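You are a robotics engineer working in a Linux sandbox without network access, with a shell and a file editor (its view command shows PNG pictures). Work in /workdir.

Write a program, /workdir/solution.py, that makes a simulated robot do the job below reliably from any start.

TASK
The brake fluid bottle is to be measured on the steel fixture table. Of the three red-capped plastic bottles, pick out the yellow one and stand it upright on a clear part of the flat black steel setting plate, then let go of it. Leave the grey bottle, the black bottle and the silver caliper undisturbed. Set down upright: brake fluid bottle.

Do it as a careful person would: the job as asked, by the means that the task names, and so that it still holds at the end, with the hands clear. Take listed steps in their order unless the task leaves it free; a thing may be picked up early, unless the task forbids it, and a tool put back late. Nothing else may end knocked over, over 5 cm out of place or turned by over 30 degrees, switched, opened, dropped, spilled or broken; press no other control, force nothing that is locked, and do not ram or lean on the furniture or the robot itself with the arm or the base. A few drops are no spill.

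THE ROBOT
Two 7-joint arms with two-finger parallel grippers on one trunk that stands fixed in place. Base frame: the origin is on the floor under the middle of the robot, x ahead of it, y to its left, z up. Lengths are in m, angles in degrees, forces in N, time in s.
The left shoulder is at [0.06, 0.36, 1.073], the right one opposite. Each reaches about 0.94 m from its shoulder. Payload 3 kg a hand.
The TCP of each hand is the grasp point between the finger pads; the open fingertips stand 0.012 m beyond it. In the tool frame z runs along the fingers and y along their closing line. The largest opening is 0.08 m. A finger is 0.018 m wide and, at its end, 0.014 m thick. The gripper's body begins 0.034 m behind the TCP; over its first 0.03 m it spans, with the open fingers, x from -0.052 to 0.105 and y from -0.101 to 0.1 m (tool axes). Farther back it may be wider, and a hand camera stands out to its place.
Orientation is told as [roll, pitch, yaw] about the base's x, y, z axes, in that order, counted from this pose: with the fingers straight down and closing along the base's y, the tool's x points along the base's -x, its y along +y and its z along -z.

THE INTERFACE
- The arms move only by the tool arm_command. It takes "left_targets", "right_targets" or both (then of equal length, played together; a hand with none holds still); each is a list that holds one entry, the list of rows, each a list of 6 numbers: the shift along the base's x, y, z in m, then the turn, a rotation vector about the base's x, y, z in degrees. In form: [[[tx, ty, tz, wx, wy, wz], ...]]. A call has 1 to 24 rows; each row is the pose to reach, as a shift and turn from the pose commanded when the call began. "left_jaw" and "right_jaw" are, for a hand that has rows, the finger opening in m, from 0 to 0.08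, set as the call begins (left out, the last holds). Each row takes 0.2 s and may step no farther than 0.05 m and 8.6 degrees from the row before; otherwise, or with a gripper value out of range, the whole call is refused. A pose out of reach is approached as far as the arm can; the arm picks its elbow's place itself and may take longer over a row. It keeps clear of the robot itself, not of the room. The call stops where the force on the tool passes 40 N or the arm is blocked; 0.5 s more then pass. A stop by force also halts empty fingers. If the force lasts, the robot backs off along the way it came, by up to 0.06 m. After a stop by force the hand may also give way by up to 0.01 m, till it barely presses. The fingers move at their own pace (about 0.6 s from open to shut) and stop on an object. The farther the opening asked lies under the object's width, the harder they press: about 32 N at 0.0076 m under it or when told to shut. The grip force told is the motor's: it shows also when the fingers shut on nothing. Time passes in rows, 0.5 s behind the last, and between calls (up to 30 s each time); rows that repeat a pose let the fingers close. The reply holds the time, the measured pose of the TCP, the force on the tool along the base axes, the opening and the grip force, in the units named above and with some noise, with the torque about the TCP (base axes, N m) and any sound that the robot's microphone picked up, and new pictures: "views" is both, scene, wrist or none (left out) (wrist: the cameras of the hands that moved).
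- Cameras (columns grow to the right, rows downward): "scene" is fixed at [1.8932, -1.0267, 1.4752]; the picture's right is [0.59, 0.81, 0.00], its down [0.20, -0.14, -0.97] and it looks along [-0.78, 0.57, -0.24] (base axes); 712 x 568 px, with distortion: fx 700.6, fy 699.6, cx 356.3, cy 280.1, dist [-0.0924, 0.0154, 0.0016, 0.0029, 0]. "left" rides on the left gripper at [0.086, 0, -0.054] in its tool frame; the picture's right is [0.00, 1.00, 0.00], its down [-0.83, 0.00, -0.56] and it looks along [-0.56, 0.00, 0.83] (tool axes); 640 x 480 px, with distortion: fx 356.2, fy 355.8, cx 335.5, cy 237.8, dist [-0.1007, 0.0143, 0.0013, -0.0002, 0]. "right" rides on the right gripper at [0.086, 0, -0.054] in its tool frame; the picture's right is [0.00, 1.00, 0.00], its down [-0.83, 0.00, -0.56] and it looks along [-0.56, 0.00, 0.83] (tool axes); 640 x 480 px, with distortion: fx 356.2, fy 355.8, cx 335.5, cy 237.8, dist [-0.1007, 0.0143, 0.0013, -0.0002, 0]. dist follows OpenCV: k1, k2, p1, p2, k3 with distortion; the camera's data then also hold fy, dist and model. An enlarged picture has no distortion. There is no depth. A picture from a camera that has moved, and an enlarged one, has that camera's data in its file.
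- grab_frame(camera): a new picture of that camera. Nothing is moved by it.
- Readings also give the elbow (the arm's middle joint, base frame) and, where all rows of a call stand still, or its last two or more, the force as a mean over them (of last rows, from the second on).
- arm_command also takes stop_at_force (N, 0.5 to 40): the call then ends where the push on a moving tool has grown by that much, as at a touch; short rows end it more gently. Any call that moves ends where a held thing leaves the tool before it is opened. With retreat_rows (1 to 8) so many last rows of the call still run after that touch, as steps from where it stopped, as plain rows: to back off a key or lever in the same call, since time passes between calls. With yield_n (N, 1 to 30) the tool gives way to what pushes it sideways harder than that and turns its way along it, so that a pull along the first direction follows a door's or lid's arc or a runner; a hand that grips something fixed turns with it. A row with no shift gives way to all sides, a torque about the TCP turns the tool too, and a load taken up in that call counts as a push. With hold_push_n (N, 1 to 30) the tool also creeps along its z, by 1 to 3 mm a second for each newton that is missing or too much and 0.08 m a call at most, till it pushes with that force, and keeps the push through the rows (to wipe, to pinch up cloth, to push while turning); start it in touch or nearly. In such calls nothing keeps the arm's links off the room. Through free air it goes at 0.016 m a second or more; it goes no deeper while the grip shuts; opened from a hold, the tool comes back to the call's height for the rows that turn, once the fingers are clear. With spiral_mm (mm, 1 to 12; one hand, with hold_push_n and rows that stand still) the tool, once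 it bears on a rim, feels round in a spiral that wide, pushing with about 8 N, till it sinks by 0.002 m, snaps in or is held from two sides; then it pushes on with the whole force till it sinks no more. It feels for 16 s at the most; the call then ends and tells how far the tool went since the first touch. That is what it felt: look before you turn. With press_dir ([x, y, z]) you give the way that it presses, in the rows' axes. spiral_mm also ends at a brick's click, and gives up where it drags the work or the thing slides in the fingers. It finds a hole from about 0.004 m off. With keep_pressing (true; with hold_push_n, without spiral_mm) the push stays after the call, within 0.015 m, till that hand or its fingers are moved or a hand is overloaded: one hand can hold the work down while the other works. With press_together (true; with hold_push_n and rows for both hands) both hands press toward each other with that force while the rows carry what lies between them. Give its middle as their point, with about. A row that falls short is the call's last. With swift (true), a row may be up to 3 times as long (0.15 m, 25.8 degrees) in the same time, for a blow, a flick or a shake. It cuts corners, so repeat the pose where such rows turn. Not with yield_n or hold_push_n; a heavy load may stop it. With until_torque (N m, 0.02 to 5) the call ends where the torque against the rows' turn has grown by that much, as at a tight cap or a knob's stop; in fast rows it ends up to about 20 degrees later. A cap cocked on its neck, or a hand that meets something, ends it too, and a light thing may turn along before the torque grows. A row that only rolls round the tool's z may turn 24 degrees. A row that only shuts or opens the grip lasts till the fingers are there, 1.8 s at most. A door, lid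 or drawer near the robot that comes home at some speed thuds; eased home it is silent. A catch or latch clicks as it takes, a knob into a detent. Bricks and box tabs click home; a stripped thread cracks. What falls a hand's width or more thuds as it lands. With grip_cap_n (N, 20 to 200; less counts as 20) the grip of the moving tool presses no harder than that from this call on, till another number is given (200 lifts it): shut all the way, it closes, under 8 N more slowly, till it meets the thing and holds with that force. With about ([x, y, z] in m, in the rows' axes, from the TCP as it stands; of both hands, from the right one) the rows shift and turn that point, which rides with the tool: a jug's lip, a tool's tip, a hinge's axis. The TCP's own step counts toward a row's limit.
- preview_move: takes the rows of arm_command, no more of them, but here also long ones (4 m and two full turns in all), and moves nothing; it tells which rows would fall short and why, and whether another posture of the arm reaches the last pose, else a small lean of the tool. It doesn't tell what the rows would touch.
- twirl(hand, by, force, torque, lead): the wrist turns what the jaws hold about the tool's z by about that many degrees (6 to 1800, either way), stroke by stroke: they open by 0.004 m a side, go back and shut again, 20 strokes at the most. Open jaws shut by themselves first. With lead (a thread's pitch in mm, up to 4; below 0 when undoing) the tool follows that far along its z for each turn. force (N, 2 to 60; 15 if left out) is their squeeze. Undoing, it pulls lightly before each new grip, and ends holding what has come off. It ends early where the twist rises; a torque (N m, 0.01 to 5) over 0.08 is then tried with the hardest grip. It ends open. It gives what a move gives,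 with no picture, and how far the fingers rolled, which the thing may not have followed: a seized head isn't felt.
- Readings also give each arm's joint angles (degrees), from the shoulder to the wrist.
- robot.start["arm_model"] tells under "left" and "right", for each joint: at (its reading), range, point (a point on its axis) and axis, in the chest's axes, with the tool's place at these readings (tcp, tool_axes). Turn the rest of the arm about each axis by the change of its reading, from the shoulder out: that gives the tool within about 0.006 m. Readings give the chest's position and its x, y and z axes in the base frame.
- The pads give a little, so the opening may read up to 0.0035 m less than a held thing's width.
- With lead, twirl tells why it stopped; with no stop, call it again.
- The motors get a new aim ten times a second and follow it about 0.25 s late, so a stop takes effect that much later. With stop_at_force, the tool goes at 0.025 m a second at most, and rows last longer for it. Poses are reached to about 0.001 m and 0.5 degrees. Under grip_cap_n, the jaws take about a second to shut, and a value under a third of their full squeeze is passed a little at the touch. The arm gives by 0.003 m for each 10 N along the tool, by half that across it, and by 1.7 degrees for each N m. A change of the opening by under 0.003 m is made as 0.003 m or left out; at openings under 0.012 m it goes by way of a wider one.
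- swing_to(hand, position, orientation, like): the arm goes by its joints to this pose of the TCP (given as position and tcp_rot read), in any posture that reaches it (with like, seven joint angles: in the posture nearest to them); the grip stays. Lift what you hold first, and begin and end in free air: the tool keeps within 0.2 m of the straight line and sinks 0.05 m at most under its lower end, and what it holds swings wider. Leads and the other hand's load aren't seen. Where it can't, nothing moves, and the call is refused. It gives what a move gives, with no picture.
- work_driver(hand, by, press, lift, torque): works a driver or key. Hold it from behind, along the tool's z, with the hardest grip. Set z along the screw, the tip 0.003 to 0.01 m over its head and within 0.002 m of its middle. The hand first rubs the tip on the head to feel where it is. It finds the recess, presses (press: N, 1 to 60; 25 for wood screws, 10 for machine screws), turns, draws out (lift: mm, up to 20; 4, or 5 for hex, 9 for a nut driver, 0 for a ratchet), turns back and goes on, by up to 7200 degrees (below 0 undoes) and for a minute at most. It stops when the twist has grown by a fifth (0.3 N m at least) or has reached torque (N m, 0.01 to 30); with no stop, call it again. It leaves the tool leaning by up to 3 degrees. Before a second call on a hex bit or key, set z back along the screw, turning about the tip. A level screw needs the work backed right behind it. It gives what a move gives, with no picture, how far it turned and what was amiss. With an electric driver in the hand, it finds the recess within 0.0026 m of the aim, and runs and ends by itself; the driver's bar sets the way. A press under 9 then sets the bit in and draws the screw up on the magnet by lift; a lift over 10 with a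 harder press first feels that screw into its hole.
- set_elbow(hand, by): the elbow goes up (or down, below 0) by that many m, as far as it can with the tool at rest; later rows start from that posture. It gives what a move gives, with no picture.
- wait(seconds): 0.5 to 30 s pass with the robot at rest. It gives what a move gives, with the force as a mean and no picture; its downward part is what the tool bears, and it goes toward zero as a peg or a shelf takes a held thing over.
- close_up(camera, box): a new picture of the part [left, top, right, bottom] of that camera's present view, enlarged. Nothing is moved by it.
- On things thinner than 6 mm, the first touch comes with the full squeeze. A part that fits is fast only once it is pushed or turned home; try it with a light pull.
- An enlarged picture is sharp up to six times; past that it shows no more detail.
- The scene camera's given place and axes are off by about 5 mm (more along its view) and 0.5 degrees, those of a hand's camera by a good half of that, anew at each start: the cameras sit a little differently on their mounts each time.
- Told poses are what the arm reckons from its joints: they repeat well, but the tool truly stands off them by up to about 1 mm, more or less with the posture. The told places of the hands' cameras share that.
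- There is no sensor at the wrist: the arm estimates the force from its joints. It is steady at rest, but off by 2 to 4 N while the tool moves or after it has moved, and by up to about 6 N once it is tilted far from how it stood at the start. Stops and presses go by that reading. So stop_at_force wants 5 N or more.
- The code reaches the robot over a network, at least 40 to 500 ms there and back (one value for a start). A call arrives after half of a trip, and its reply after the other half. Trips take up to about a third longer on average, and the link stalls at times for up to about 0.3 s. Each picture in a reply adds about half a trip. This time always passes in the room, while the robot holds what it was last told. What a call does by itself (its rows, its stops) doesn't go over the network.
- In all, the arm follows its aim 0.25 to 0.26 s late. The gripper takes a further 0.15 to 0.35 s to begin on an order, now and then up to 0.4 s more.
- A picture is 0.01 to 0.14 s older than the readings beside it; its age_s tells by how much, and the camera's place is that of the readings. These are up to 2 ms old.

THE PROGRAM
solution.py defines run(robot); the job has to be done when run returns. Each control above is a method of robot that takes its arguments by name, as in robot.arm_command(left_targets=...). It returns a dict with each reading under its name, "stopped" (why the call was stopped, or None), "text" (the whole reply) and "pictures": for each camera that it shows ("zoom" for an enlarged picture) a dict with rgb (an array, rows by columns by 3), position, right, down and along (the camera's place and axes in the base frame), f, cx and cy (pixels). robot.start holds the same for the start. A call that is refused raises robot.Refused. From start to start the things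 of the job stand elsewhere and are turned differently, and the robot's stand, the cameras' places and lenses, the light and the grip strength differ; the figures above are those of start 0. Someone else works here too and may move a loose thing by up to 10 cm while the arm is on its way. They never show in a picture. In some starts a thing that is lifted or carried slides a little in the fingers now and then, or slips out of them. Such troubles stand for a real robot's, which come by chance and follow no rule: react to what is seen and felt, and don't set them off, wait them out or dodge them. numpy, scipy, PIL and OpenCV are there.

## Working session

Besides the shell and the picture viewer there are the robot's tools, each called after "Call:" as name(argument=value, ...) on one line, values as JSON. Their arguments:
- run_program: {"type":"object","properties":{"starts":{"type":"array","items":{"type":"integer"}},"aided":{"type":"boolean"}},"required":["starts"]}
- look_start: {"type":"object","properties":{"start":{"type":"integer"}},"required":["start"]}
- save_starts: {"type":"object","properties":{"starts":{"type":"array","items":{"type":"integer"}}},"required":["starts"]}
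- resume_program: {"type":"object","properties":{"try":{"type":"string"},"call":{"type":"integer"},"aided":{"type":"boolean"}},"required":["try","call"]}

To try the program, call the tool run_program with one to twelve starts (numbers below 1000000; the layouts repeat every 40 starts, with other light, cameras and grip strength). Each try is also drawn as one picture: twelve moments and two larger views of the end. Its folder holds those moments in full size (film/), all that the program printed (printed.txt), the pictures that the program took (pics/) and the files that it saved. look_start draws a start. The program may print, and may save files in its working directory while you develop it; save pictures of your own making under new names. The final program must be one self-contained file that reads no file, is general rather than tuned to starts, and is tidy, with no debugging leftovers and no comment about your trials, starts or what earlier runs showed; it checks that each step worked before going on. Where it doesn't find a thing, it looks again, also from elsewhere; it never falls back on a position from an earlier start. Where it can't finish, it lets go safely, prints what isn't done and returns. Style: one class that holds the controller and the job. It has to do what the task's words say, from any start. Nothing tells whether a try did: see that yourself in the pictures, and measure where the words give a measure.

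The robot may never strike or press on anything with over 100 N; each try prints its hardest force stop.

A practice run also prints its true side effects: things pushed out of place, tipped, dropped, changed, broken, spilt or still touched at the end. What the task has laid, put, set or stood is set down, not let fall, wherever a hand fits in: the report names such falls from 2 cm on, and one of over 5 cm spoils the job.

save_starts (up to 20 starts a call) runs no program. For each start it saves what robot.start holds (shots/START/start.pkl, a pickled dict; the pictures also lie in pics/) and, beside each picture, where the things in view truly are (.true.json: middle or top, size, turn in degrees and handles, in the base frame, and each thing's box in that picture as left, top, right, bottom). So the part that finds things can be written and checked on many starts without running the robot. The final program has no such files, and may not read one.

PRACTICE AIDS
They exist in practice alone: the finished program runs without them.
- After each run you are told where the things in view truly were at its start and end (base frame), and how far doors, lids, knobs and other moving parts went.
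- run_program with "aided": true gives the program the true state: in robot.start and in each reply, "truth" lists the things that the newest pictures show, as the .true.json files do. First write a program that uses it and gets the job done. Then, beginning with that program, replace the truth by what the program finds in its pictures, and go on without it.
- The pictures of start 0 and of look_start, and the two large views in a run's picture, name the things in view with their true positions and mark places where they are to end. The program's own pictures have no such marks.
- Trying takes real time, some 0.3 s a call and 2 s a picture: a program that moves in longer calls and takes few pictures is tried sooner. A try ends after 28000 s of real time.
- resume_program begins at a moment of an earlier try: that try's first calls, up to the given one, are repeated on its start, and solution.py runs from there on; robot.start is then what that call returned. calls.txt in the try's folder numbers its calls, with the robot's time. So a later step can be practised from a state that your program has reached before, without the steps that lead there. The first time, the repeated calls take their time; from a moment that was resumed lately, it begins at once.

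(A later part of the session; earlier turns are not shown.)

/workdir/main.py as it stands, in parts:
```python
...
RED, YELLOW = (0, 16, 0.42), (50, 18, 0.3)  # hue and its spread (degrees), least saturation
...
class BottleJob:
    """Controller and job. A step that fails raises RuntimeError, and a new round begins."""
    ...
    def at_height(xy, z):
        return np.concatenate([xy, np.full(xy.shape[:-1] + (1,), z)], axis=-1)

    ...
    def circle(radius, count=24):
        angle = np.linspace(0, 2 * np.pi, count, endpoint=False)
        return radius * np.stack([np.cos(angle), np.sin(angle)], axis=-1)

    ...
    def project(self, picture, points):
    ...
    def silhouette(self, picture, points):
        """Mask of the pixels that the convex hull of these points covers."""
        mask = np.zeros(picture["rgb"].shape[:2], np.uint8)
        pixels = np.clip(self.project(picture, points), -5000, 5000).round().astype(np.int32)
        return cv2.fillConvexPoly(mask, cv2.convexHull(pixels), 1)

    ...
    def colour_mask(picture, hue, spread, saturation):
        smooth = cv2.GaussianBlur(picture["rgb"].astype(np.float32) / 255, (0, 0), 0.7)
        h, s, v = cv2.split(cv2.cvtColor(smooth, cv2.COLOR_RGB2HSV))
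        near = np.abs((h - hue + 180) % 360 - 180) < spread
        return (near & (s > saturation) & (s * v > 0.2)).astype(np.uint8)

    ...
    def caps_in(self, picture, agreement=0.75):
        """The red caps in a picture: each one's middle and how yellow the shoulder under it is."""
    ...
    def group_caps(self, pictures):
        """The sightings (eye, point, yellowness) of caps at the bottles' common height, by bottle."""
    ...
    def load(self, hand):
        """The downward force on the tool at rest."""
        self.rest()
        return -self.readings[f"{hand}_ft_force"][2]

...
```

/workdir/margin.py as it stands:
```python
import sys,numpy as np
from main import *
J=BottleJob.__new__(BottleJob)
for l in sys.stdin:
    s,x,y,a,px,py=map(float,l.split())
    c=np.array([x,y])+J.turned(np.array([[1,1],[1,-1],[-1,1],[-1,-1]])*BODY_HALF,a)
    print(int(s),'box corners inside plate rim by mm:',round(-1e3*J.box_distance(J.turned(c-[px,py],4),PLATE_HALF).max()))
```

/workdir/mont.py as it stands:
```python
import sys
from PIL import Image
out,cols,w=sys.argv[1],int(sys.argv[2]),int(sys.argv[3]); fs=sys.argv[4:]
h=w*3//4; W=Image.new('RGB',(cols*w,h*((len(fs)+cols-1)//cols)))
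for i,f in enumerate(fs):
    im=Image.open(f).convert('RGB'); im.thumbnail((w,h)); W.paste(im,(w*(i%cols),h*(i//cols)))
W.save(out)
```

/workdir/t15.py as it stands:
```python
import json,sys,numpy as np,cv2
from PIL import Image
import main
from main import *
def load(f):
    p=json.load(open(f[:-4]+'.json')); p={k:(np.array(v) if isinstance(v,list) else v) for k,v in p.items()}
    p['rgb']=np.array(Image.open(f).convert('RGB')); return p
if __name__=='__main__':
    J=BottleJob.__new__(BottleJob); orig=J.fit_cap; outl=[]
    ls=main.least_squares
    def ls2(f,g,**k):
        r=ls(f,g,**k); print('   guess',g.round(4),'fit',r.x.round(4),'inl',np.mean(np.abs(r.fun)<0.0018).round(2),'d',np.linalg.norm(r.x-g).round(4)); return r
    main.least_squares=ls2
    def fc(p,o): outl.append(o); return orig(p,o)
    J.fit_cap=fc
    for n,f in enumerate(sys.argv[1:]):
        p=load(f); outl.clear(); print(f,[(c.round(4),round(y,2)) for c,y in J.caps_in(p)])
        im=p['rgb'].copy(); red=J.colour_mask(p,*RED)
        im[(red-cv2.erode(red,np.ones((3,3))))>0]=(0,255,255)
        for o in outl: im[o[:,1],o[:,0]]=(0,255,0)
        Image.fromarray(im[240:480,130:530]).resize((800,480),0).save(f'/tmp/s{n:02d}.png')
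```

Call:
run_program(starts=[140,141,142,143,144,145,146,147,148,149])

```text
start 140: the program ran to its end; ended at 151 s after 74 calls; force stops 0; side effects: none; picture: runs/023_start140/film.png
truly, at the start (base frame, m): brake fluid bottle middle [0.836, 0.487, 1.011], turned -84.0 degrees; steel setting plate middle [0.919, -0.273, 0.909], turned -4.0 degrees; lid middle [0.852, 0.01, 1.115], turned 0.0 degrees; motor oil bottle middle [0.852, 0.01, 1.011], turned 0.0 degrees; lid middle [0.852, 0.15, 1.115], turned 0.0 degrees; lid middle [0.836, 0.487, 1.115], turned -84.0 degrees; motor oil bottle middle [0.852, 0.15, 1.011], turned 0.0 degrees; caliper slide middle [0.903, -0.339, 0.923], slid to 0.0 (shut 0.0, open 0.14); vernier caliper middle [1.005, -0.292, 0.92], turned 29.0 degrees
truly, at the end (base frame, m): brake fluid bottle middle [0.899, -0.218, 1.029], turned -146.0 degrees; steel setting plate middle [0.919, -0.273, 0.909], turned -4.0 degrees
truly, parts that move: caliper slide slides from 0 (shut) to 140 (open) mm: 0 at the start, 0 to 0 on the way, 0 at the end; fixture test button slides from 0 (shut) to 5 (open) mm: -0 at the start, -0 to -0 on the way, -0 at the end; fixture power switch turns from 0 (shut) to 90 (open) degrees: 0 at the start, 0 to 0 on the way, 0 at the end
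Done: the brake fluid bottle stands upright on a clear part of the plate.

start 141: the program ran to its end; ended at 97 s after 45 calls; force stops 0; side effects: none; picture: runs/023_start141/film.png
truly, at the start (base frame, m): brake fluid bottle middle [0.58, 0.311, 1.011], turned 132.0 degrees; steel setting plate middle [0.767, -0.242, 0.909], turned -4.0 degrees; lid middle [0.58, 0.311, 1.115], turned 131.0 degrees; lid middle [0.7, 0.181, 1.115], turned 0.0 degrees; motor oil bottle middle [0.7, 0.181, 1.011], turned 0.0 degrees; lid middle [0.7, 0.041, 1.115], turned 0.0 degrees; motor oil bottle middle [0.7, 0.041, 1.011], turned 0.0 degrees; caliper slide middle [0.751, -0.308, 0.923], slid to 0.0 (shut 0.0, open 0.14)
truly, at the end (base frame, m): brake fluid bottle middle [0.727, -0.185, 1.029], turned 93.0 degrees; steel setting plate middle [0.767, -0.242, 0.909], turned -4.0 degrees
truly, parts that move: caliper slide slides from 0 (shut) to 140 (open) mm: 0 at the start, 0 to 0 on the way, 0 at the end
Done: the brake fluid bottle stands upright on a clear part of the plate.

start 142: the program ran to its end; ended at 154 s after 74 calls; force stops 0; side effects: none; picture: runs/023_start142/film.png
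truly, at the start (base frame, m): brake fluid bottle middle [0.493, 0.353, 1.011], turned -178.0 degrees; steel setting plate middle [0.658, -0.273, 0.909], turned -4.0 degrees; lid middle [0.493, 0.353, 1.115], turned -178.0 degrees; lid middle [0.591, 0.01, 1.115], turned 0.0 degrees; lid middle [0.591, 0.15, 1.115], turned 0.0 degrees; motor oil bottle middle [0.591, 0.01, 1.011], turned 0.0 degrees; motor oil bottle middle [0.591, 0.15, 1.011], turned 0.0 degrees; caliper slide middle [0.642, -0.339, 0.923], slid to 0.0 (shut 0.0, open 0.14); vernier caliper middle [0.744, -0.292, 0.92], turned 29.0 degrees
truly, at the end (base frame, m): brake fluid bottle middle [0.64, -0.199, 1.029], turned 144.0 degrees; steel setting plate middle [0.658, -0.273, 0.909], turned -4.0 degrees
truly, parts that move: caliper slide slides from 0 (shut) to 140 (open) mm: 0 at the start, 0 to 0 on the way, 0 at the end
The bottle has slid in the fingers; it is set down at the next safe place.
Done: the brake fluid bottle stands upright on a clear part of the plate.

start 143: the program ran to its end; ended at 94 s after 45 calls; force stops 0; side effects: none; picture: runs/023_start143/film.png
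truly, at the start (base frame, m): brake fluid bottle middle [0.732, 0.172, 1.011], turned -38.0 degrees; steel setting plate middle [0.767, -0.469, 0.909], turned -4.0 degrees; lid middle [0.732, 0.172, 1.115], turned -38.0 degrees; lid middle [0.7, -0.047, 1.115], turned 0.0 degrees; lid middle [0.7, -0.187, 1.115], turned 0.0 degrees; motor oil bottle middle [0.7, -0.047, 1.011], turned 0.0 degrees; motor oil bottle middle [0.7, -0.187, 1.011], turned 0.0 degrees
truly, at the end (base frame, m): brake fluid bottle middle [0.721, -0.406, 1.029], turned -86.0 degrees; steel setting plate middle [0.767, -0.469, 0.909], turned -4.0 degrees
truly, parts that move: caliper slide slides from 0 (shut) to 140 (open) mm: 0 at the start, 0 to 0 on the way, 0 at the end
Done: the brake fluid bottle stands upright on a clear part of the plate.

start 144: the program ran to its end; ended at 246 s after 146 calls; force stops 0; side effects: none; picture: runs/023_start144/film.png
truly, at the start (base frame, m): brake fluid bottle middle [0.625, 0.392, 1.011], turned -137.0 degrees; steel setting plate middle [0.767, -0.206, 0.909], turned -4.0 degrees; lid middle [0.625, 0.392, 1.115], turned -137.0 degrees; lid middle [0.7, 0.217, 1.115], turned 0.0 degrees; lid middle [0.7, 0.077, 1.115], turned 0.0 degrees; motor oil bottle middle [0.7, 0.217, 1.011], turned 0.0 degrees; motor oil bottle middle [0.7, 0.077, 1.011], turned 0.0 degrees
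truly, at the end (base frame, m): brake fluid bottle middle [0.758, -0.128, 1.029], turned 179.0 degrees; steel setting plate middle [0.767, -0.206, 0.909], turned -4.0 degrees
truly, parts that move: fixture test button slides from 0 (shut) to 5 (open) mm: -0 at the start, -0 to -0 on the way, -0 at the end; caliper slide slides from 0 (shut) to 140 (open) mm: 0 at the start, 0 to 0 on the way, 0 at the end
The bottle has slid in the fingers; it is set down at the next safe place.
The bottle has slid in the fingers; it is set down at the next safe place.
The bottle has slid in the fingers; it is set down at the next safe place.
Starting over: no upright yellow bottle is to be seen
Done: the brake fluid bottle stands upright on a clear part of the plate.

start 145: the program ran to its end; ended at 106 s after 53 calls; force stops 0; side effects: none; picture: runs/023_start145/film.png
truly, at the start (base frame, m): brake fluid bottle middle [0.502, 0.107, 1.011], turned 8.0 degrees; steel setting plate middle [0.717, -0.407, 0.909], turned -4.0 degrees; lid middle [0.502, 0.107, 1.115], turned 8.0 degrees; lid middle [0.65, 0.016, 1.115], turned 0.0 degrees; motor oil bottle middle [0.65, 0.016, 1.011], turned 0.0 degrees; lid middle [0.65, -0.124, 1.115], turned 0.0 degrees; caliper slide middle [0.701, -0.473, 0.923], slid to 0.0 (shut 0.0, open 0.14); motor oil bottle middle [0.65, -0.124, 1.011], turned 0.0 degrees; vernier caliper middle [0.803, -0.426, 0.92], turned 29.0 degrees
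truly, at the end (base frame, m): brake fluid bottle middle [0.689, -0.34, 1.03], turned -32.0 degrees; steel setting plate middle [0.717, -0.407, 0.909], turned -4.0 degrees
truly, parts that move: caliper slide slides from 0 (shut) to 140 (open) mm: 0 at the start, 0 to 0 on the way, 0 at the end
Done: the brake fluid bottle stands upright on a clear part of the plate.

start 146: the program ran to its end; ended at 81 s after 37 calls; force stops 0; side effects: none; picture: runs/023_start146/film.png
truly, at the start (base frame, m): brake fluid bottle middle [0.737, 0.065, 1.011], turned 126.0 degrees; steel setting plate middle [0.613, -0.373, 0.909], turned -4.0 degrees; lid middle [0.546, 0.05, 1.115], turned 0.0 degrees; lid middle [0.546, -0.09, 1.115], turned 0.0 degrees; lid middle [0.737, 0.065, 1.115], turned 125.0 degrees; motor oil bottle middle [0.546, 0.05, 1.011], turned 0.0 degrees; caliper slide middle [0.597, -0.439, 0.923], slid to 0.0 (shut 0.0, open 0.14); vernier caliper middle [0.699, -0.392, 0.92], turned 29.0 degrees; motor oil bottle middle [0.546, -0.09, 1.011], turned 0.0 degrees
truly, at the end (base frame, m): brake fluid bottle middle [0.569, -0.309, 1.029], turned 101.0 degrees; steel setting plate middle [0.613, -0.373, 0.909], turned -4.0 degrees
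truly, parts that move: caliper slide slides from 0 (shut) to 140 (open) mm: 0 at the start, 0 to 0 on the way, 0 at the end
Done: the brake fluid bottle stands upright on a clear part of the plate.

start 147: the program ran to its end; ended at 133 s after 72 calls; force stops 0; side effects: none; picture: runs/023_start147/film.png
truly, at the start (base frame, m): brake fluid bottle middle [0.895, 0.238, 1.011], turned -20.0 degrees; steel setting plate middle [0.717, -0.36, 0.909], turned -4.0 degrees; lid middle [0.65, 0.063, 1.115], turned 0.0 degrees; lid middle [0.65, -0.077, 1.115], turned 0.0 degrees; motor oil bottle middle [0.65, 0.063, 1.011], turned 0.0 degrees; motor oil bottle middle [0.65, -0.077, 1.011], turned 0.0 degrees; lid middle [0.895, 0.238, 1.115], turned -20.0 degrees; caliper slide middle [0.701, -0.426, 0.923], slid to 0.0 (shut 0.0, open 0.14); vernier caliper middle [0.803, -0.379, 0.92], turned 29.0 degrees
truly, at the end (base frame, m): brake fluid bottle middle [0.679, -0.303, 1.029], turned -60.0 degrees; steel setting plate middle [0.717, -0.36, 0.909], turned -4.0 degrees; lid middle [0.679, -0.303, 1.133], turned -60.0 degrees; lid middle [0.65, -0.077, 1.115], turned 0.0 degrees; lid middle [0.65, 0.063, 1.115], turned 0.0 degrees
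truly, parts that move: caliper slide slides from 0 (shut) to 140 (open) mm: 0 at the start, 0 to 0 on the way, 0 at the end; fixture power switch turns from 0 (shut) to 90 (open) degrees: 0 at the start, 0 to 0 on the way, 0 at the end; arbor press lever turns from 0 (shut) to 85 (open) degrees: -0 at the start, -0 to -0 on the way, -0 at the end; fixture test button slides from 0 (shut) to 5 (open) mm: -0 at the start, -0 to -0 on the way, -0 at the end; arbor press ram slides from 0 (shut) to 42 (open) mm: -0 at the start, -0 to -0 on the way, -0 at the end
Done: the brake fluid bottle stands upright on a clear part of the plate.

start 148: the program ran to its end; ended at 154 s after 74 calls; force stops 0; side effects: none; picture: runs/023_start148/film.png
truly, at the start (base frame, m): brake fluid bottle middle [0.831, 0.337, 1.011], turned -34.0 degrees; steel setting plate middle [0.817, -0.423, 0.909], turned -4.0 degrees; lid middle [0.75, 0.0, 1.115], turned 0.0 degrees; lid middle [0.75, -0.14, 1.115], turned 0.0 degrees; lid middle [0.831, 0.337, 1.115], turned -34.0 degrees; motor oil bottle middle [0.75, 0.0, 1.011], turned 0.0 degrees; motor oil bottle middle [0.75, -0.14, 1.011], turned 0.0 degrees
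truly, at the end (base frame, m): brake fluid bottle middle [0.77, -0.36, 1.029], turned -91.0 degrees; steel setting plate middle [0.817, -0.423, 0.909], turned -4.0 degrees
truly, parts that move: caliper slide slides from 0 (shut) to 140 (open) mm: 0 at the start, 0 to 0 on the way, 0 at the end
Done: the brake fluid bottle stands upright on a clear part of the plate.

start 149: the program ran to its end; ended at 111 s after 53 calls; force stops 0; side effects: none; picture: runs/023_start149/film.png
truly, at the start (base frame, m): brake fluid bottle middle [0.565, 0.359, 1.011], turned 120.0 degrees; steel setting plate middle [0.717, -0.238, 0.909], turned -4.0 degrees; lid middle [0.565, 0.359, 1.115], turned 120.0 degrees; lid middle [0.65, 0.184, 1.115], turned 0.0 degrees; lid middle [0.65, 0.044, 1.115], turned 0.0 degrees; motor oil bottle middle [0.65, 0.184, 1.011], turned 0.0 degrees; motor oil bottle middle [0.65, 0.044, 1.011], turned 0.0 degrees; caliper slide middle [0.701, -0.304, 0.923], slid to 0.0 (shut 0.0, open 0.14); vernier caliper middle [0.803, -0.257, 0.92], turned 29.0 degrees
truly, at the end (base frame, m): brake fluid bottle middle [0.671, -0.178, 1.029], turned 75.0 degrees; steel setting plate middle [0.717, -0.238, 0.909], turned -4.0 degrees
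truly, parts that move: caliper slide slides from 0 (shut) to 140 (open) mm: 0 at the start, 0 to 0 on the way, 0 at the end
Done: the brake fluid bottle stands upright on a clear part of the plate.
```

```bash
cd /workdir && python margin.py <<'EOF' | awk '{printf "%s:%s ", $1, $NF} END {print ""}'
150 0.791 -0.249 -50 0.812 -0.323
151 0.751 -0.329 -21 0.767 -0.405
152 0.552 -0.221 58 0.569 -0.273
153 0.682 -0.12 -56 0.717 -0.177
154 0.639 -0.251 162 0.649 -0.323
155 0.812 -0.309 21 0.817 -0.371
156 0.747 -0.069 156 0.767 -0.14
157 0.747 -0.479 34 0.767 -0.534
158 0.673 -0.271 -155 0.678 -0.323
159 0.704 -0.312 153 0.717 -0.388
130 0.679 -0.252 -4 0.689 -0.323
131 0.75 -0.191 175 0.767 -0.271
132 0.591 -0.2 167 0.602 -0.273
133 0.741 -0.429 50 0.767 -0.481
134 0.841 -0.27 -156 0.858 -0.323
135 0.801 -0.07 168 0.817 -0.146
136 0.654 -0.261 13 0.657 -0.323
137 0.663 -0.192 94 0.717 -0.244
138 0.79 -0.319 42 0.808 -0.373
139 0.807 -0.44 -168 0.817 -0.52
140 0.899 -0.218 -146 0.919 -0.273
141 0.727 -0.185 93 0.767 -0.242
142 0.64 -0.199 144 0.658 -0.273
143 0.721 -0.406 -86 0.767 -0.469
144 0.758 -0.128 179 0.767 -0.206
145 0.689 -0.34 -32 0.717 -0.407
146 0.569 -0.309 101 0.613 -0.373
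147 0.679 -0.303 -60 0.717 -0.36
148 0.77 -0.36 -91 0.817 -0.423
149 0.671 -0.178 75 0.717 -0.238
EOF
python mont.py m.png 6 330 $(for d in runs/02[123]_*; do ls $d/pics/*_right.png | tail -1; done)
python - <<'EOF'
import glob,numpy as np
from t15 import load
from main import *
J=BottleJob.__new__(BottleJob)
for f in sorted(glob.glob('runs/023_start144/pics/*t.png')):
    p=load(f)
    if '/000_' in f or p['position'][2]<1.4: continue
    print(f.split('/')[-1],[(c.round(2).tolist(),round(float(y),2)) for c,y in J.caps_in(p)])
EOF
```

```text
150:20 151:35 152:39 153:27 154:42 155:42 156:35 157:37 158:50 159:31 130:52 131:43 132:45 133:38 134:39 135:42 136:49 137:31 138:40 139:32 140:37 141:39 142:27 143:33 144:46 145:27 146:30 147:26 148:35 149:35 
004_left.png [([0.62, 0.39, 1.13], 0.36), ([0.7, 0.22, 1.12], 0.0), ([0.69, 0.09, 1.14], 0.0)]
005_right.png [([0.64, 0.45, 1.07], 0.49), ([0.68, 0.06, 1.14], 0.0), ([0.71, 0.25, 1.08], 0.0)]
021_right.png [([0.68, 0.06, 1.14], 0.0), ([0.71, 0.25, 1.08], 0.0)]
026_right.png [([0.68, 0.06, 1.14], 0.0), ([0.71, 0.25, 1.08], 0.0)]
035_left.png [([0.65, 0.39, 1.13], 0.27), ([0.69, 0.22, 1.13], 0.0), ([0.68, 0.09, 1.15], 0.0)]
036_right.png [([0.68, 0.48, 1.04], 0.51), ([0.68, 0.06, 1.14], 0.0), ([0.71, 0.25, 1.08], 0.0)]
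039_left.png [([0.65, 0.39, 1.13], 0.55), ([0.7, 0.22, 1.11], 0.0), ([0.69, 0.09, 1.14], 0.0)]
040_right.png [([0.69, 0.07, 1.13], 0.0), ([0.69, 0.21, 1.13], 0.0)]
056_right.png [([0.69, 0.07, 1.13], 0.0), ([0.69, 0.21, 1.13], 0.0)]
065_left.png [([0.65, 0.4, 1.13], 0.25), ([0.7, 0.22, 1.12], 0.0), ([0.69, 0.09, 1.14], 0.0)]
066_right.png [([0.65, 0.4, 1.12], 0.53), ([0.68, 0.07, 1.14], 0.0), ([0.71, 0.25, 1.08], 0.0)]
069_left.png [([0.65, 0.4, 1.13], 0.36), ([0.7, 0.22, 1.11], 0.0), ([0.69, 0.09, 1.13], 0.0)]
070_right.png [([0.69, 0.07, 1.13], 0.0), ([0.69, 0.21, 1.13], 0.0)]
072_left.png [([0.68, 0.1, 1.15], 0.0), ([0.69, 0.22, 1.12], 0.0), ([0.65, 0.41, 1.13], 0.43), ([0.66, 0.63, 1.47], 0.0)]
073_right.png []
076_left.png [([0.64, 0.4, 1.14], 0.36), ([0.69, 0.22, 1.12], 0.0), ([0.68, 0.09, 1.14], 0.0)]
077_right.png [([0.68, 0.06, 1.14], 0.0), ([0.65, 0.4, 1.12], 0.54), ([0.71, 0.23, 1.1], 0.0)]
093_right.png [([0.68, 0.06, 1.14], 0.0), ([0.71, 0.23, 1.1], 0.0)]
097_right.png [([0.68, 0.06, 1.14], 0.0), ([0.7, 0.22, 1.11], 0.0)]
106_left.png [([0.66, 0.4, 1.13], 0.27), ([0.7, 0.22, 1.12], 0.0), ([0.68, 0.09, 1.14], 0.0)]
107_right.png [([0.69, 0.46, 1.07], 0.52), ([0.68, 0.06, 1.14], 0.0), ([0.71, 0.25, 1.08], 0.0)]
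110_left.png [([0.67, 0.4, 1.13], 0.32), ([0.7, 0.22, 1.11], 0.0), ([0.69, 0.09, 1.13], 0.0)]
111_right.png [([0.69, 0.07, 1.13], 0.0), ([0.69, 0.21, 1.13], 0.0)]
113_left.png [([0.68, 0.1, 1.14], 0.0), ([0.69, 0.23, 1.13], 0.0), ([0.66, 0.41, 1.13], 0.44), ([0.66, 0.63, 1.47], 0.0)]
114_right.png []
117_left.png [([0.66, 0.4, 1.13], 0.33), ([0.69, 0.22, 1.12], 0.0), ([0.68, 0.09, 1.14], 0.0)]
118_right.png [([0.68, 0.06, 1.14], 0.0), ([0.71, 0.23, 1.1], 0.0)]
120_left.png [([0.66, 0.4, 1.13], 0.22), ([0.69, 0.22, 1.14], 0.0), ([0.68, 0.1, 1.16], 0.0)]
121_right.png [([0.66, 0.39, 1.12], 0.54), ([0.68, 0.07, 1.14], 0.0), ([0.71, 0.25, 1.08], 0.0)]
123_left.png [([0.67, 0.4, 1.13], 0.4), ([0.7, 0.22, 1.11], 0.0), ([0.69, 0.09, 1.14], 0.0)]
124_right.png [([0.69, 0.07, 1.13], 0.0), ([0.69, 0.21, 1.13], 0.0)]
127_left.png [([0.68, 0.11, 1.15], 0.0), ([0.69, 0.23, 1.14], 0.0), ([0.66, 0.4, 1.13], 0.45), ([0.66, 0.63, 1.47], 0.0)]
128_right.png []
143_right.png []
148_right.png []
153_right.png []
158_right.png []
163_right.png []
167_right.png []
176_left.png [([0.69, 0.22, 1.13], 0.0), ([0.68, 0.1, 1.16], 0.0), ([0.76, -0.13, 1.12], 0.77)]
177_right.png [([0.68, 0.07, 1.14], 0.0), ([0.71, 0.25, 1.08], 0.0), ([0.75, -0.13, 1.13], 0.48)]
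```

View /workdir/m.png

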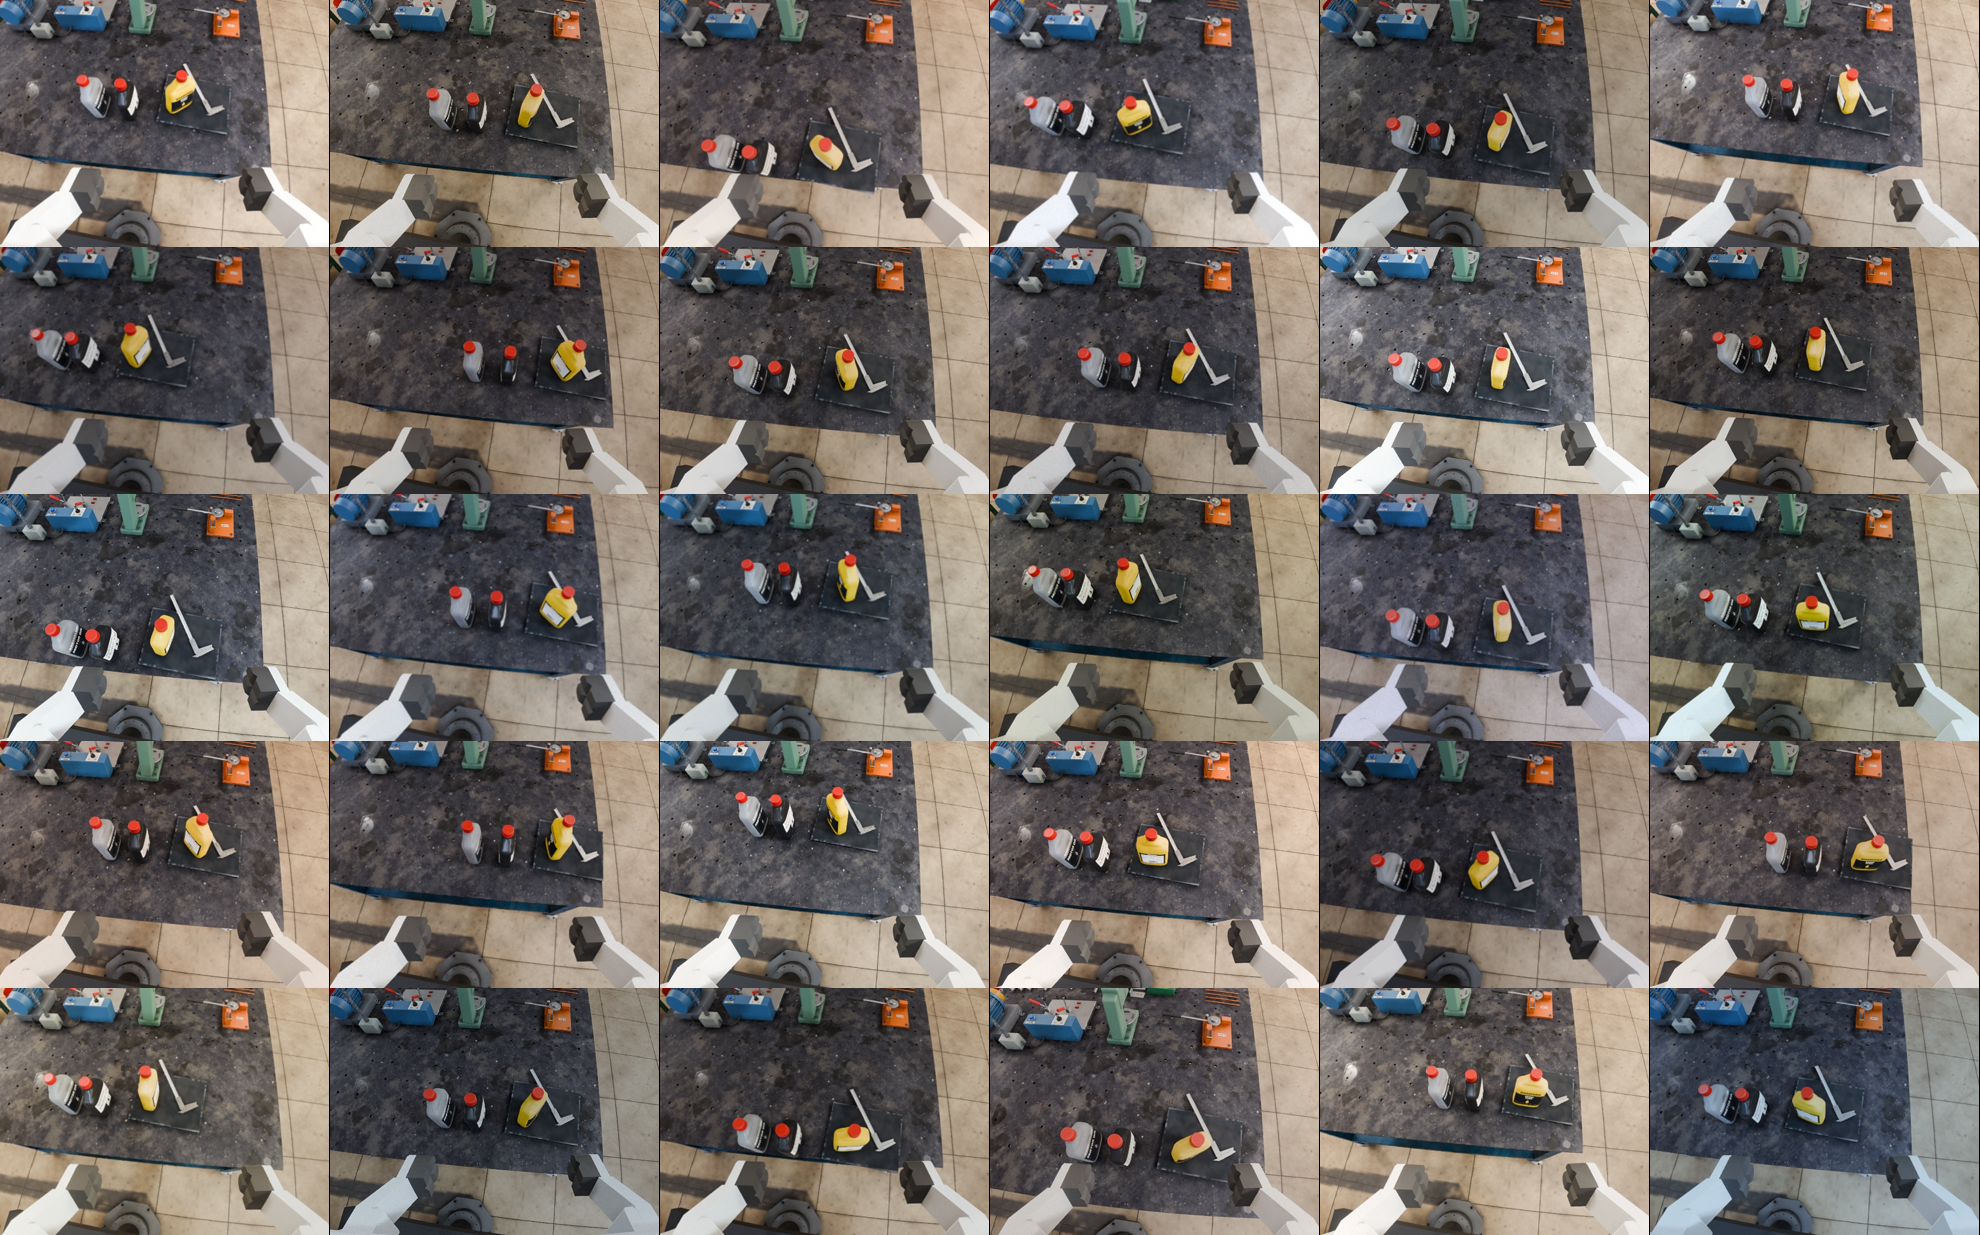

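```bash
cd /workdir && cp main.py main_v14.py && python - <<'EOF'
import glob,numpy as np,cv2
from PIL import Image
from t15 import load
from main import *
J=BottleJob.__new__(BottleJob); rows=[]
for f in ('120_left','121_right','177_right'):
    p=load(f'runs/023_start144/pics/{f}.png'); c,y=max(J.caps_in(p),key=lambda a:a[1]); u,v=J.project(p,c).astype(int); u=max(u,60)
    sl=np.s_[v-40:v+110,u-60:u+110]; ims=[p['rgb'][sl]]
    for sat in (.3,):
        im=p['rgb'].copy(); im[J.colour_mask(p,50,18,sat)>0]=(0,255,0); ims.append(im[sl])
    h,s,val=cv2.split(cv2.cvtColor(cv2.GaussianBlur(p['rgb'].astype(np.float32)/255,(0,0),.7),cv2.COLOR_RGB2HSV))
    ims.append(np.repeat((s[sl]*500).clip(0,255).astype(np.uint8)[...,None],3,2))
    sh=J.silhouette(p,c+J.at_height(J.circle(.032),-.04))&(1-cv2.dilate(J.colour_mask(p,*RED),np.ones((3,3))))
    print(f,[np.percentile(x[sh>0],[10,50,90]).round(2) for x in (h,s,val)])
    rows.append(np.hstack(ims))
Image.fromarray(np.vstack(rows)).resize((1275,1125),0).save('m.png')
EOF
cat > t20.py <<'EOF'
import glob,json,numpy as np,cv2,pickle
from t15 import load
from main import *
from multiprocessing import Pool
J=BottleJob.__new__(BottleJob)
def one(d):
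    fs=[f for f in sorted(glob.glob(d+'/pics/*t.png')) if '/000_' not in f]; out=[]
    z=lambda f:json.load(open(f[:-4]+'.json'))['position'][2]
    for a,b in zip(fs,fs[1:]):
        if 'left' in a and 'right' in b and z(a)>1.4 and z(b)>1.4:
            G=J.group_caps([load(a),load(b)]); out.append((a,sorted([[round(float(y),2) for _,_,y in g] for g in G],key=lambda v:-np.mean(v))))
    return out
if __name__=='__main__':
    R=sum(Pool(2).map(one,sorted(glob.glob('runs/00[568]_*')+glob.glob('runs/01[23]_*')+glob.glob('runs/02*'))),[])
    print(len(R)); R=[r for r in R if r[1]]
    print('lowest target'); [print(r) for r in sorted(R,key=lambda r:np.mean(r[1][0])) if 'start144' not in r[0] and np.mean(r[1][0])<.68]
    print('highest other'); [print(r) for r in sorted(R,key=lambda r:-max([np.mean(g) for g in r[1][1:]],default=0))[:8]]
    print('odd'); [print(r) for r in R if [len(g) for g in r[1]]!=[2,2,2]]
EOF
OMP_NUM_THREADS=1 python t20.py
```

```text
120_left [array([27.95, 40.68, 46.29]), array([0.18, 0.29, 0.46]), array([0.6, 1. , 1. ])]
121_right [array([38.14, 40.9 , 42.1 ]), array([0.24, 0.32, 0.43]), array([0.91, 0.95, 0.96])]
177_right [array([32.24, 40.74, 41.58]), array([0.26, 0.31, 0.59]), array([0.75, 0.91, 0.92])]
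247
lowest target
('runs/023_start148/pics/041_left.png', [[0.06, 0.81], [0.0, 0.0], [0.0, 0.0]])
('runs/012_start22/pics/004_left.png', [[0.49], [0.0, 0.0], [0.0, 0.0]])
('runs/020_start128/pics/096_left.png', [[0.49], [0.0, 0.0], [0.0, 0.0]])
('runs/020_start122/pics/004_left.png', [[0.55, 0.5], [0.0, 0.0], [0.0, 0.0]])
('runs/008_start57/pics/048_left.png', [[0.39, 0.73], [0.0, 0.0], [0.0, 0.0]])
('runs/022_start136/pics/004_left.png', [[0.57], [0.0, 0.0], [0.0, 0.0]])
('runs/023_start148/pics/004_left.png', [[0.58], [0.0, 0.0], [0.0, 0.0]])
('runs/013_start32/pics/004_left.png', [[0.59], [0.0, 0.0], [0.0, 0.0]])
('runs/013_start32/pics/063_left.png', [[0.59], [0.0, 0.0], [0.0, 0.0]])
('runs/013_start34/pics/004_left.png', [[0.59], [0.0, 0.0], [0.0, 0.0]])
('runs/022_start130/pics/046_left.png', [[0.8, 0.39], [0.0, 0.0], [0.0, 0.0]])
('runs/022_start136/pics/060_left.png', [[0.8, 0.39], [0.0, 0.0], [0.0, 0.0]])
('runs/006_start54/pics/081_left.png', [[0.6], [0.0, 0.0], [0.0, 0.0]])
('runs/022_start132/pics/004_left.png', [[0.66, 0.55], [0.0, 0.0], [0.0, 0.0]])
('runs/013_start34/pics/060_left.png', [[0.74, 0.5], [0.0, 0.0], [0.0, 0.0]])
('runs/020_start128/pics/045_left.png', [[0.53, 0.73], [0.0, 0.0], [0.0, 0.0]])
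('runs/022_start130/pics/004_left.png', [[0.62, 0.64], [0.0, 0.0], [0.0, 0.0]])
('runs/021_start150/pics/035_left.png', [[0.33, 0.94], [0.0, 0.0], [0.0, 0.0]])
('runs/021_start152/pics/065_left.png', [[0.64], [0.0, 0.0], [0.0, 0.0]])
('runs/006_start54/pics/048_left.png', [[0.69, 0.62], [0.0, 0.0], [0.0, 0.0]])
('runs/008_start82/pics/053_left.png', [[0.66], [0.0, 0.0], [0.0, 0.0]])
('runs/012_start23/pics/004_left.png', [[0.36, 0.97], [0.0, 0.0], [0.0, 0.0]])
('runs/020_start125/pics/004_left.png', [[0.56, 0.78], [0.0, 0.0], [0.0, 0.0]])
('runs/023_start147/pics/004_left.png', [[0.42, 0.92], [0.0, 0.0], [0.0, 0.0]])
('runs/021_start155/pics/046_left.png', [[0.87, 0.49], [0.0, 0.0], [0.0, 0.0]])
highest other
('runs/006_start51/pics/004_left.png', [[0.9, 0.98], [0.0, 0.03], [0.0, 0.0]])
('runs/022_start133/pics/035_left.png', [[0.99, 0.89], [0.0, 0.03], [0.0, 0.0]])
('runs/022_start133/pics/061_left.png', [[0.98, 0.9], [0.0, 0.03], [0.0, 0.0]])
('runs/008_start11/pics/004_left.png', [[0.68], [0.0, 0.02], [0.0, 0.0]])
('runs/008_start11/pics/034_left.png', [[0.56, 0.91], [0.0, 0.02], [0.0, 0.0]])
('runs/022_start131/pics/004_left.png', [[0.87, 0.97], [0.0, 0.02], [0.0, 0.0]])
('runs/022_start139/pics/097_left.png', [[0.85], [0.01, 0.0], [0.0, 0.0]])
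('runs/005_start40/pics/004_left.png', [[0.88, 0.94], [0.0, 0.0], [0.0, 0.0]])
odd
('runs/005_start41/pics/077_left.png', [[0.84], [0.0, 0.0], [0.0, 0.0]])
('runs/005_start44/pics/004_left.png', [[0.89], [0.0, 0.0], [0.0, 0.0]])
('runs/006_start45/pics/043_left.png', [[0.98], [0.0, 0.0], [0.0, 0.0]])
('runs/006_start48/pics/004_left.png', [[0.82], [0.0, 0.0], [0.0, 0.0]])
('runs/006_start49/pics/052_left.png', [[1.0], [0.0, 0.0], [0.0, 0.0]])
('runs/006_start52/pics/051_left.png', [[0.85], [0.0, 0.0], [0.0, 0.0]])
('runs/006_start53/pics/048_left.png', [[0.99], [0.0, 0.0], [0.0, 0.0]])
('runs/006_start54/pics/081_left.png', [[0.6], [0.0, 0.0], [0.0, 0.0]])
('runs/006_start55/pics/004_left.png', [[0.7], [0.0, 0.0], [0.0, 0.0]])
('runs/006_start58/pics/048_left.png', [[0.75], [0.0, 0.0], [0.0, 0.0]])
('runs/008_start11/pics/004_left.png', [[0.68], [0.0, 0.02], [0.0, 0.0]])
('runs/008_start11/pics/118_left.png', [[0.91], [0.0, 0.0], [0.0, 0.0]])
('runs/008_start17/pics/004_left.png', [[0.92], [0.0, 0.0], [0.0, 0.0]])
('runs/008_start19/pics/167_left.png', [[0.94], [0.0, 0.0], [0.0, 0.0]])
('runs/008_start46/pics/176_left.png', [[0.9], [0.0, 0.0], [0.0, 0.0]])
('runs/008_start56/pics/004_left.png', [[0.83], [0.0, 0.0], [0.0, 0.0]])
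('runs/008_start56/pics/033_left.png', [[0.73], [0.0, 0.0], [0.0, 0.0]])
('runs/008_start57/pics/004_left.png', [[0.79], [0.0, 0.0], [0.0, 0.0]])
('runs/008_start59/pics/095_left.png', [[0.84], [0.0, 0.0], [0.0, 0.0]])
('runs/008_start6/pics/004_left.png', [[0.87], [0.0, 0.0], [0.0, 0.0]])
('runs/008_start81/pics/090_left.png', [[0.89], [0.0, 0.0], [0.0, 0.0]])
('runs/008_start82/pics/053_left.png', [[0.66], [0.0, 0.0], [0.0, 0.0]])
('runs/008_start83/pics/004_left.png', [[0.89], [0.0, 0.0], [0.0, 0.0]])
('runs/012_start20/pics/090_left.png', [[0.78], [0.0, 0.0], [0.0, 0.0]])
('runs/012_start22/pics/004_left.png', [[0.49], [0.0, 0.0], [0.0, 0.0]])
('runs/012_start23/pics/085_left.png', [[0.9], [0.0, 0.0], [0.0, 0.0]])
('runs/012_start24/pics/004_left.png', [[0.89], [0.0, 0.0], [0.0, 0.0]])
('runs/012_start25/pics/063_left.png', [[0.89], [0.0, 0.0], [0.0, 0.0]])
('runs/012_start26/pics/048_left.png', [[0.91], [0.0, 0.0], [0.0, 0.0]])
('runs/012_start29/pics/004_left.png', [[0.95], [0.0, 0.0], [0.0, 0.0]])
('runs/013_start32/pics/004_left.png', [[0.59], [0.0, 0.0], [0.0, 0.0]])
('runs/013_start32/pics/063_left.png', [[0.59], [0.0, 0.0], [0.0, 0.0]])
('runs/013_start33/pics/004_left.png', [[0.96], [0.0], [0.0, 0.0]])
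('runs/013_start33/pics/060_left.png', [[0.73, 0.94], [0.0], [0.0, 0.0]])
('runs/013_start34/pics/004_left.png', [[0.59], [0.0, 0.0], [0.0, 0.0]])
('runs/013_start35/pics/094_left.png', [[0.87], [0.0, 0.0], [0.0, 0.0]])
('runs/013_start36/pics/004_left.png', [[0.79], [0.0], [0.0, 0.0]])
('runs/013_start37/pics/051_left.png', [[0.98], [0.0, 0.0], [0.0, 0.0]])
('runs/013_start37/pics/075_left.png', [[0.98], [0.0, 0.0], [0.0, 0.0]])
('runs/013_start37/pics/104_left.png', [[1.0], [0.0, 0.0], [0.0, 0.0]])
('runs/013_start37/pics/114_left.png', [[1.0], [0.0, 0.0], [0.0, 0.0]])
('runs/013_start37/pics/124_left.png', [[1.0], [0.0, 0.0], [0.0, 0.0]])
('runs/013_start37/pics/134_left.png', [[1.0], [0.0, 0.0], [0.0, 0.0]])
('runs/020_start121/pics/122_left.png', [[0.88], [0.0, 0.0], [0.0, 0.0]])
('runs/020_start123/pics/004_left.png', [[0.89], [0.0, 0.0], [0.0, 0.0]])
('runs/020_start124/pics/004_left.png', [[0.93], [0.0, 0.0], [0.0, 0.0]])
('runs/020_start125/pics/050_left.png', [[0.77], [0.0, 0.0], [0.0, 0.0]])
('runs/020_start128/pics/004_left.png', [[0.7], [0.0, 0.0], [0.0, 0.0]])
('runs/020_start128/pics/096_left.png', [[0.49], [0.0, 0.0], [0.0, 0.0]])
('runs/020_start129/pics/060_left.png', [[0.99], [0.0, 0.0], [0.0, 0.0]])
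('runs/021_start150/pics/125_left.png', [[0.94], [0.0, 0.0], [0.0, 0.0]])
('runs/021_start152/pics/004_left.png', [[0.72], [0.0, 0.0], [0.0, 0.0]])
('runs/021_start152/pics/065_left.png', [[0.64], [0.0, 0.0], [0.0, 0.0]])
('runs/021_start153/pics/004_left.png', [[0.94], [0.0, 0.0], [0.0, 0.0]])
('runs/021_start154/pics/004_left.png', [[0.89], [0.0, 0.0], [0.0, 0.0]])
('runs/021_start157/pics/055_left.png', [[0.99], [0.0, 0.0], [0.0, 0.0]])
('runs/022_start133/pics/112_left.png', [[0.99], [0.0, 0.0], [0.0, 0.0]])
('runs/022_start134/pics/097_left.png', [[0.89], [0.0, 0.0], [0.0, 0.0]])
('runs/022_start135/pics/004_left.png', [[0.86], [0.0, 0.0], [0.0, 0.0]])
('runs/022_start136/pics/004_left.png', [[0.57], [0.0, 0.0], [0.0, 0.0]])
('runs/022_start137/pics/004_left.png', [[0.97], [0.0, 0.0], [0.0, 0.0]])
('runs/022_start139/pics/097_left.png', [[0.85], [0.01, 0.0], [0.0, 0.0]])
('runs/023_start140/pics/092_left.png', [[0.7], [0.0, 0.0], [0.0, 0.0]])
('runs/023_start142/pics/004_left.png', [[0.87], [0.0, 0.0], [0.0, 0.0]])
('runs/023_start142/pics/035_left.png', [[0.86], [0.0, 0.0], [0.0, 0.0]])
('runs/023_start143/pics/055_left.png', [[0.97], [0.0, 0.0], [0.0, 0.0]])
('runs/023_start144/pics/039_left.png', [[0.55], [0.0, 0.0], [0.0, 0.0]])
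('runs/023_start144/pics/069_left.png', [[0.36], [0.0, 0.0], [0.0, 0.0]])
('runs/023_start144/pics/072_left.png', [[0.43], [0.0], [0.0]])
('runs/023_start144/pics/110_left.png', [[0.32], [0.0, 0.0], [0.0, 0.0]])
('runs/023_start144/pics/113_left.png', [[0.44], [0.0], [0.0]])
('runs/023_start144/pics/117_left.png', [[0.33], [0.0, 0.0], [0.0, 0.0]])
('runs/023_start144/pics/123_left.png', [[0.4], [0.0, 0.0], [0.0, 0.0]])
('runs/023_start144/pics/127_left.png', [[0.45], [0.0], [0.0]])
('runs/023_start145/pics/065_left.png', [[0.89], [0.0, 0.0], [0.0, 0.0]])
('runs/023_start146/pics/046_left.png', [[0.93], [0.0, 0.0], [0.0, 0.0]])
('runs/023_start147/pics/041_left.png', [[0.88], [0.0], [0.0]])
('runs/023_start147/pics/044_left.png', [[0.88], [0.0], [0.0]])
('runs/023_start147/pics/085_left.png', [[0.88], [0.0], [0.0]])
('runs/023_start147/pics/088_left.png', [[0.85], [0.0], [0.0]])
('runs/023_start148/pics/004_left.png', [[0.58], [0.0, 0.0], [0.0, 0.0]])
('runs/023_start148/pics/092_left.png', [[0.87], [0.0, 0.0], [0.0, 0.0]])
```

View /workdir/m.png

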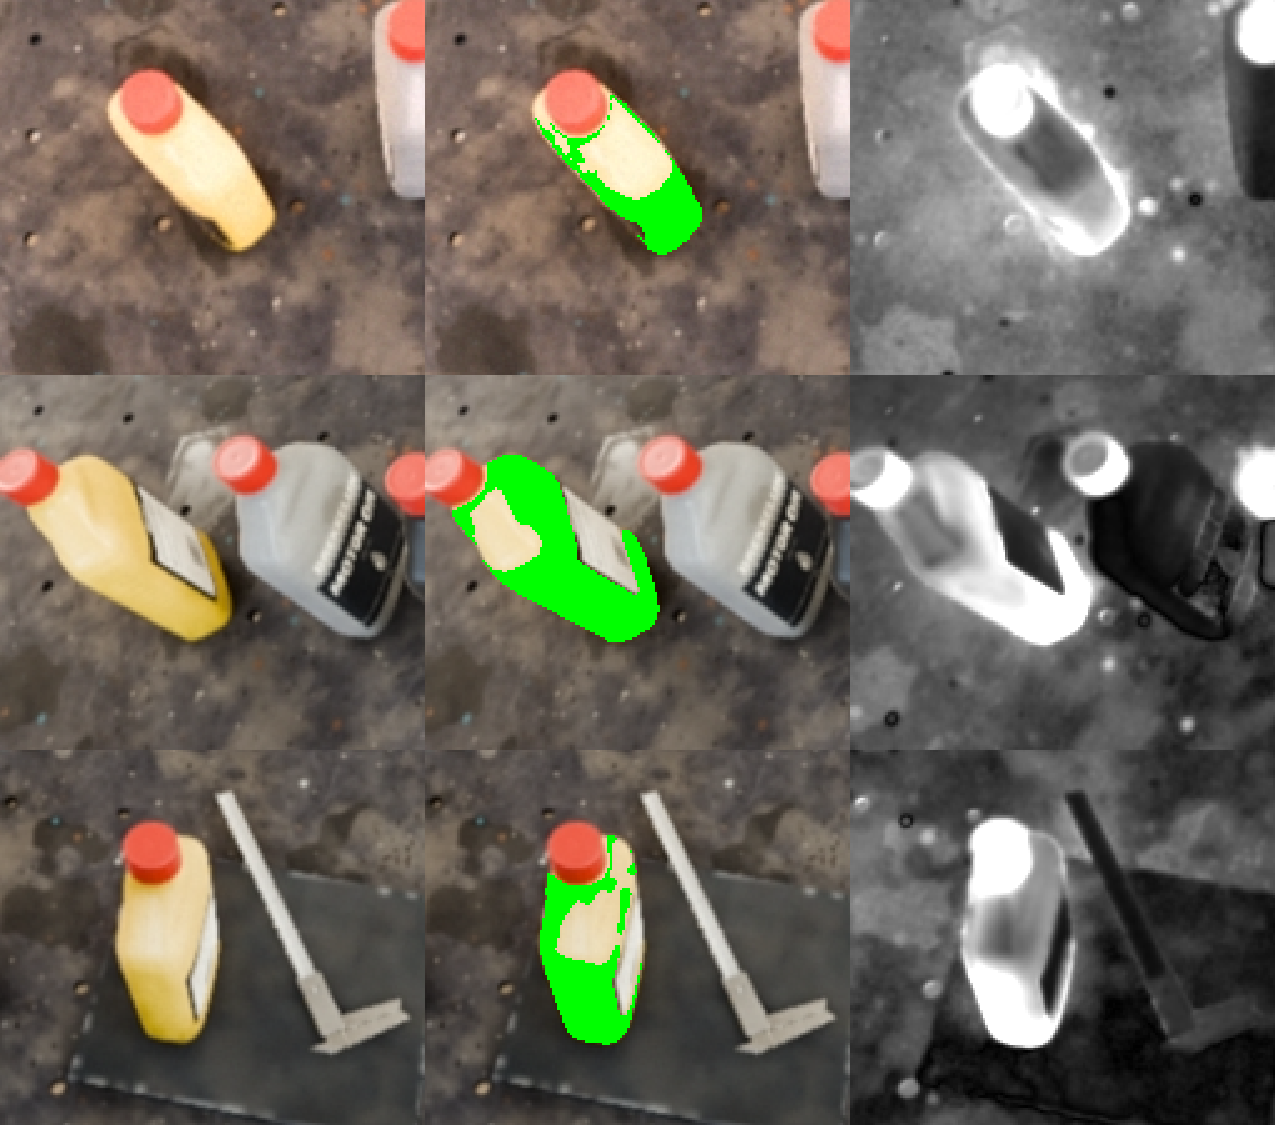

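```bash
cd /workdir && python - <<'EOF'
import glob,numpy as np,cv2
from PIL import Image
from t15 import load
from main import *
J=BottleJob.__new__(BottleJob); rows=[]
for f in ('004_left','041_left','085_left'):
    p=load(f'runs/023_start147/pics/{f}.png'); print(f,p['position'],[(c.round(2).tolist(),round(float(y),2)) for c,y in J.caps_in(p)])
    im=p['rgb'].copy(); im[J.colour_mask(p,*RED)>0]=(0,255,0); rows.append(np.vstack([p['rgb'],im]))
Image.fromarray(np.hstack(rows)).save('m.png')
EOF
```

```text
004_left [0.4263 0.2609 1.662 ] [([0.65, 0.07, 1.12], 0.0), ([0.67, -0.1, 1.07], 0.0), ([0.88, 0.24, 1.13], 0.42)]
041_left [0.4246 0.261  1.6621] []
085_left [0.4256 0.2603 1.662 ] []
```

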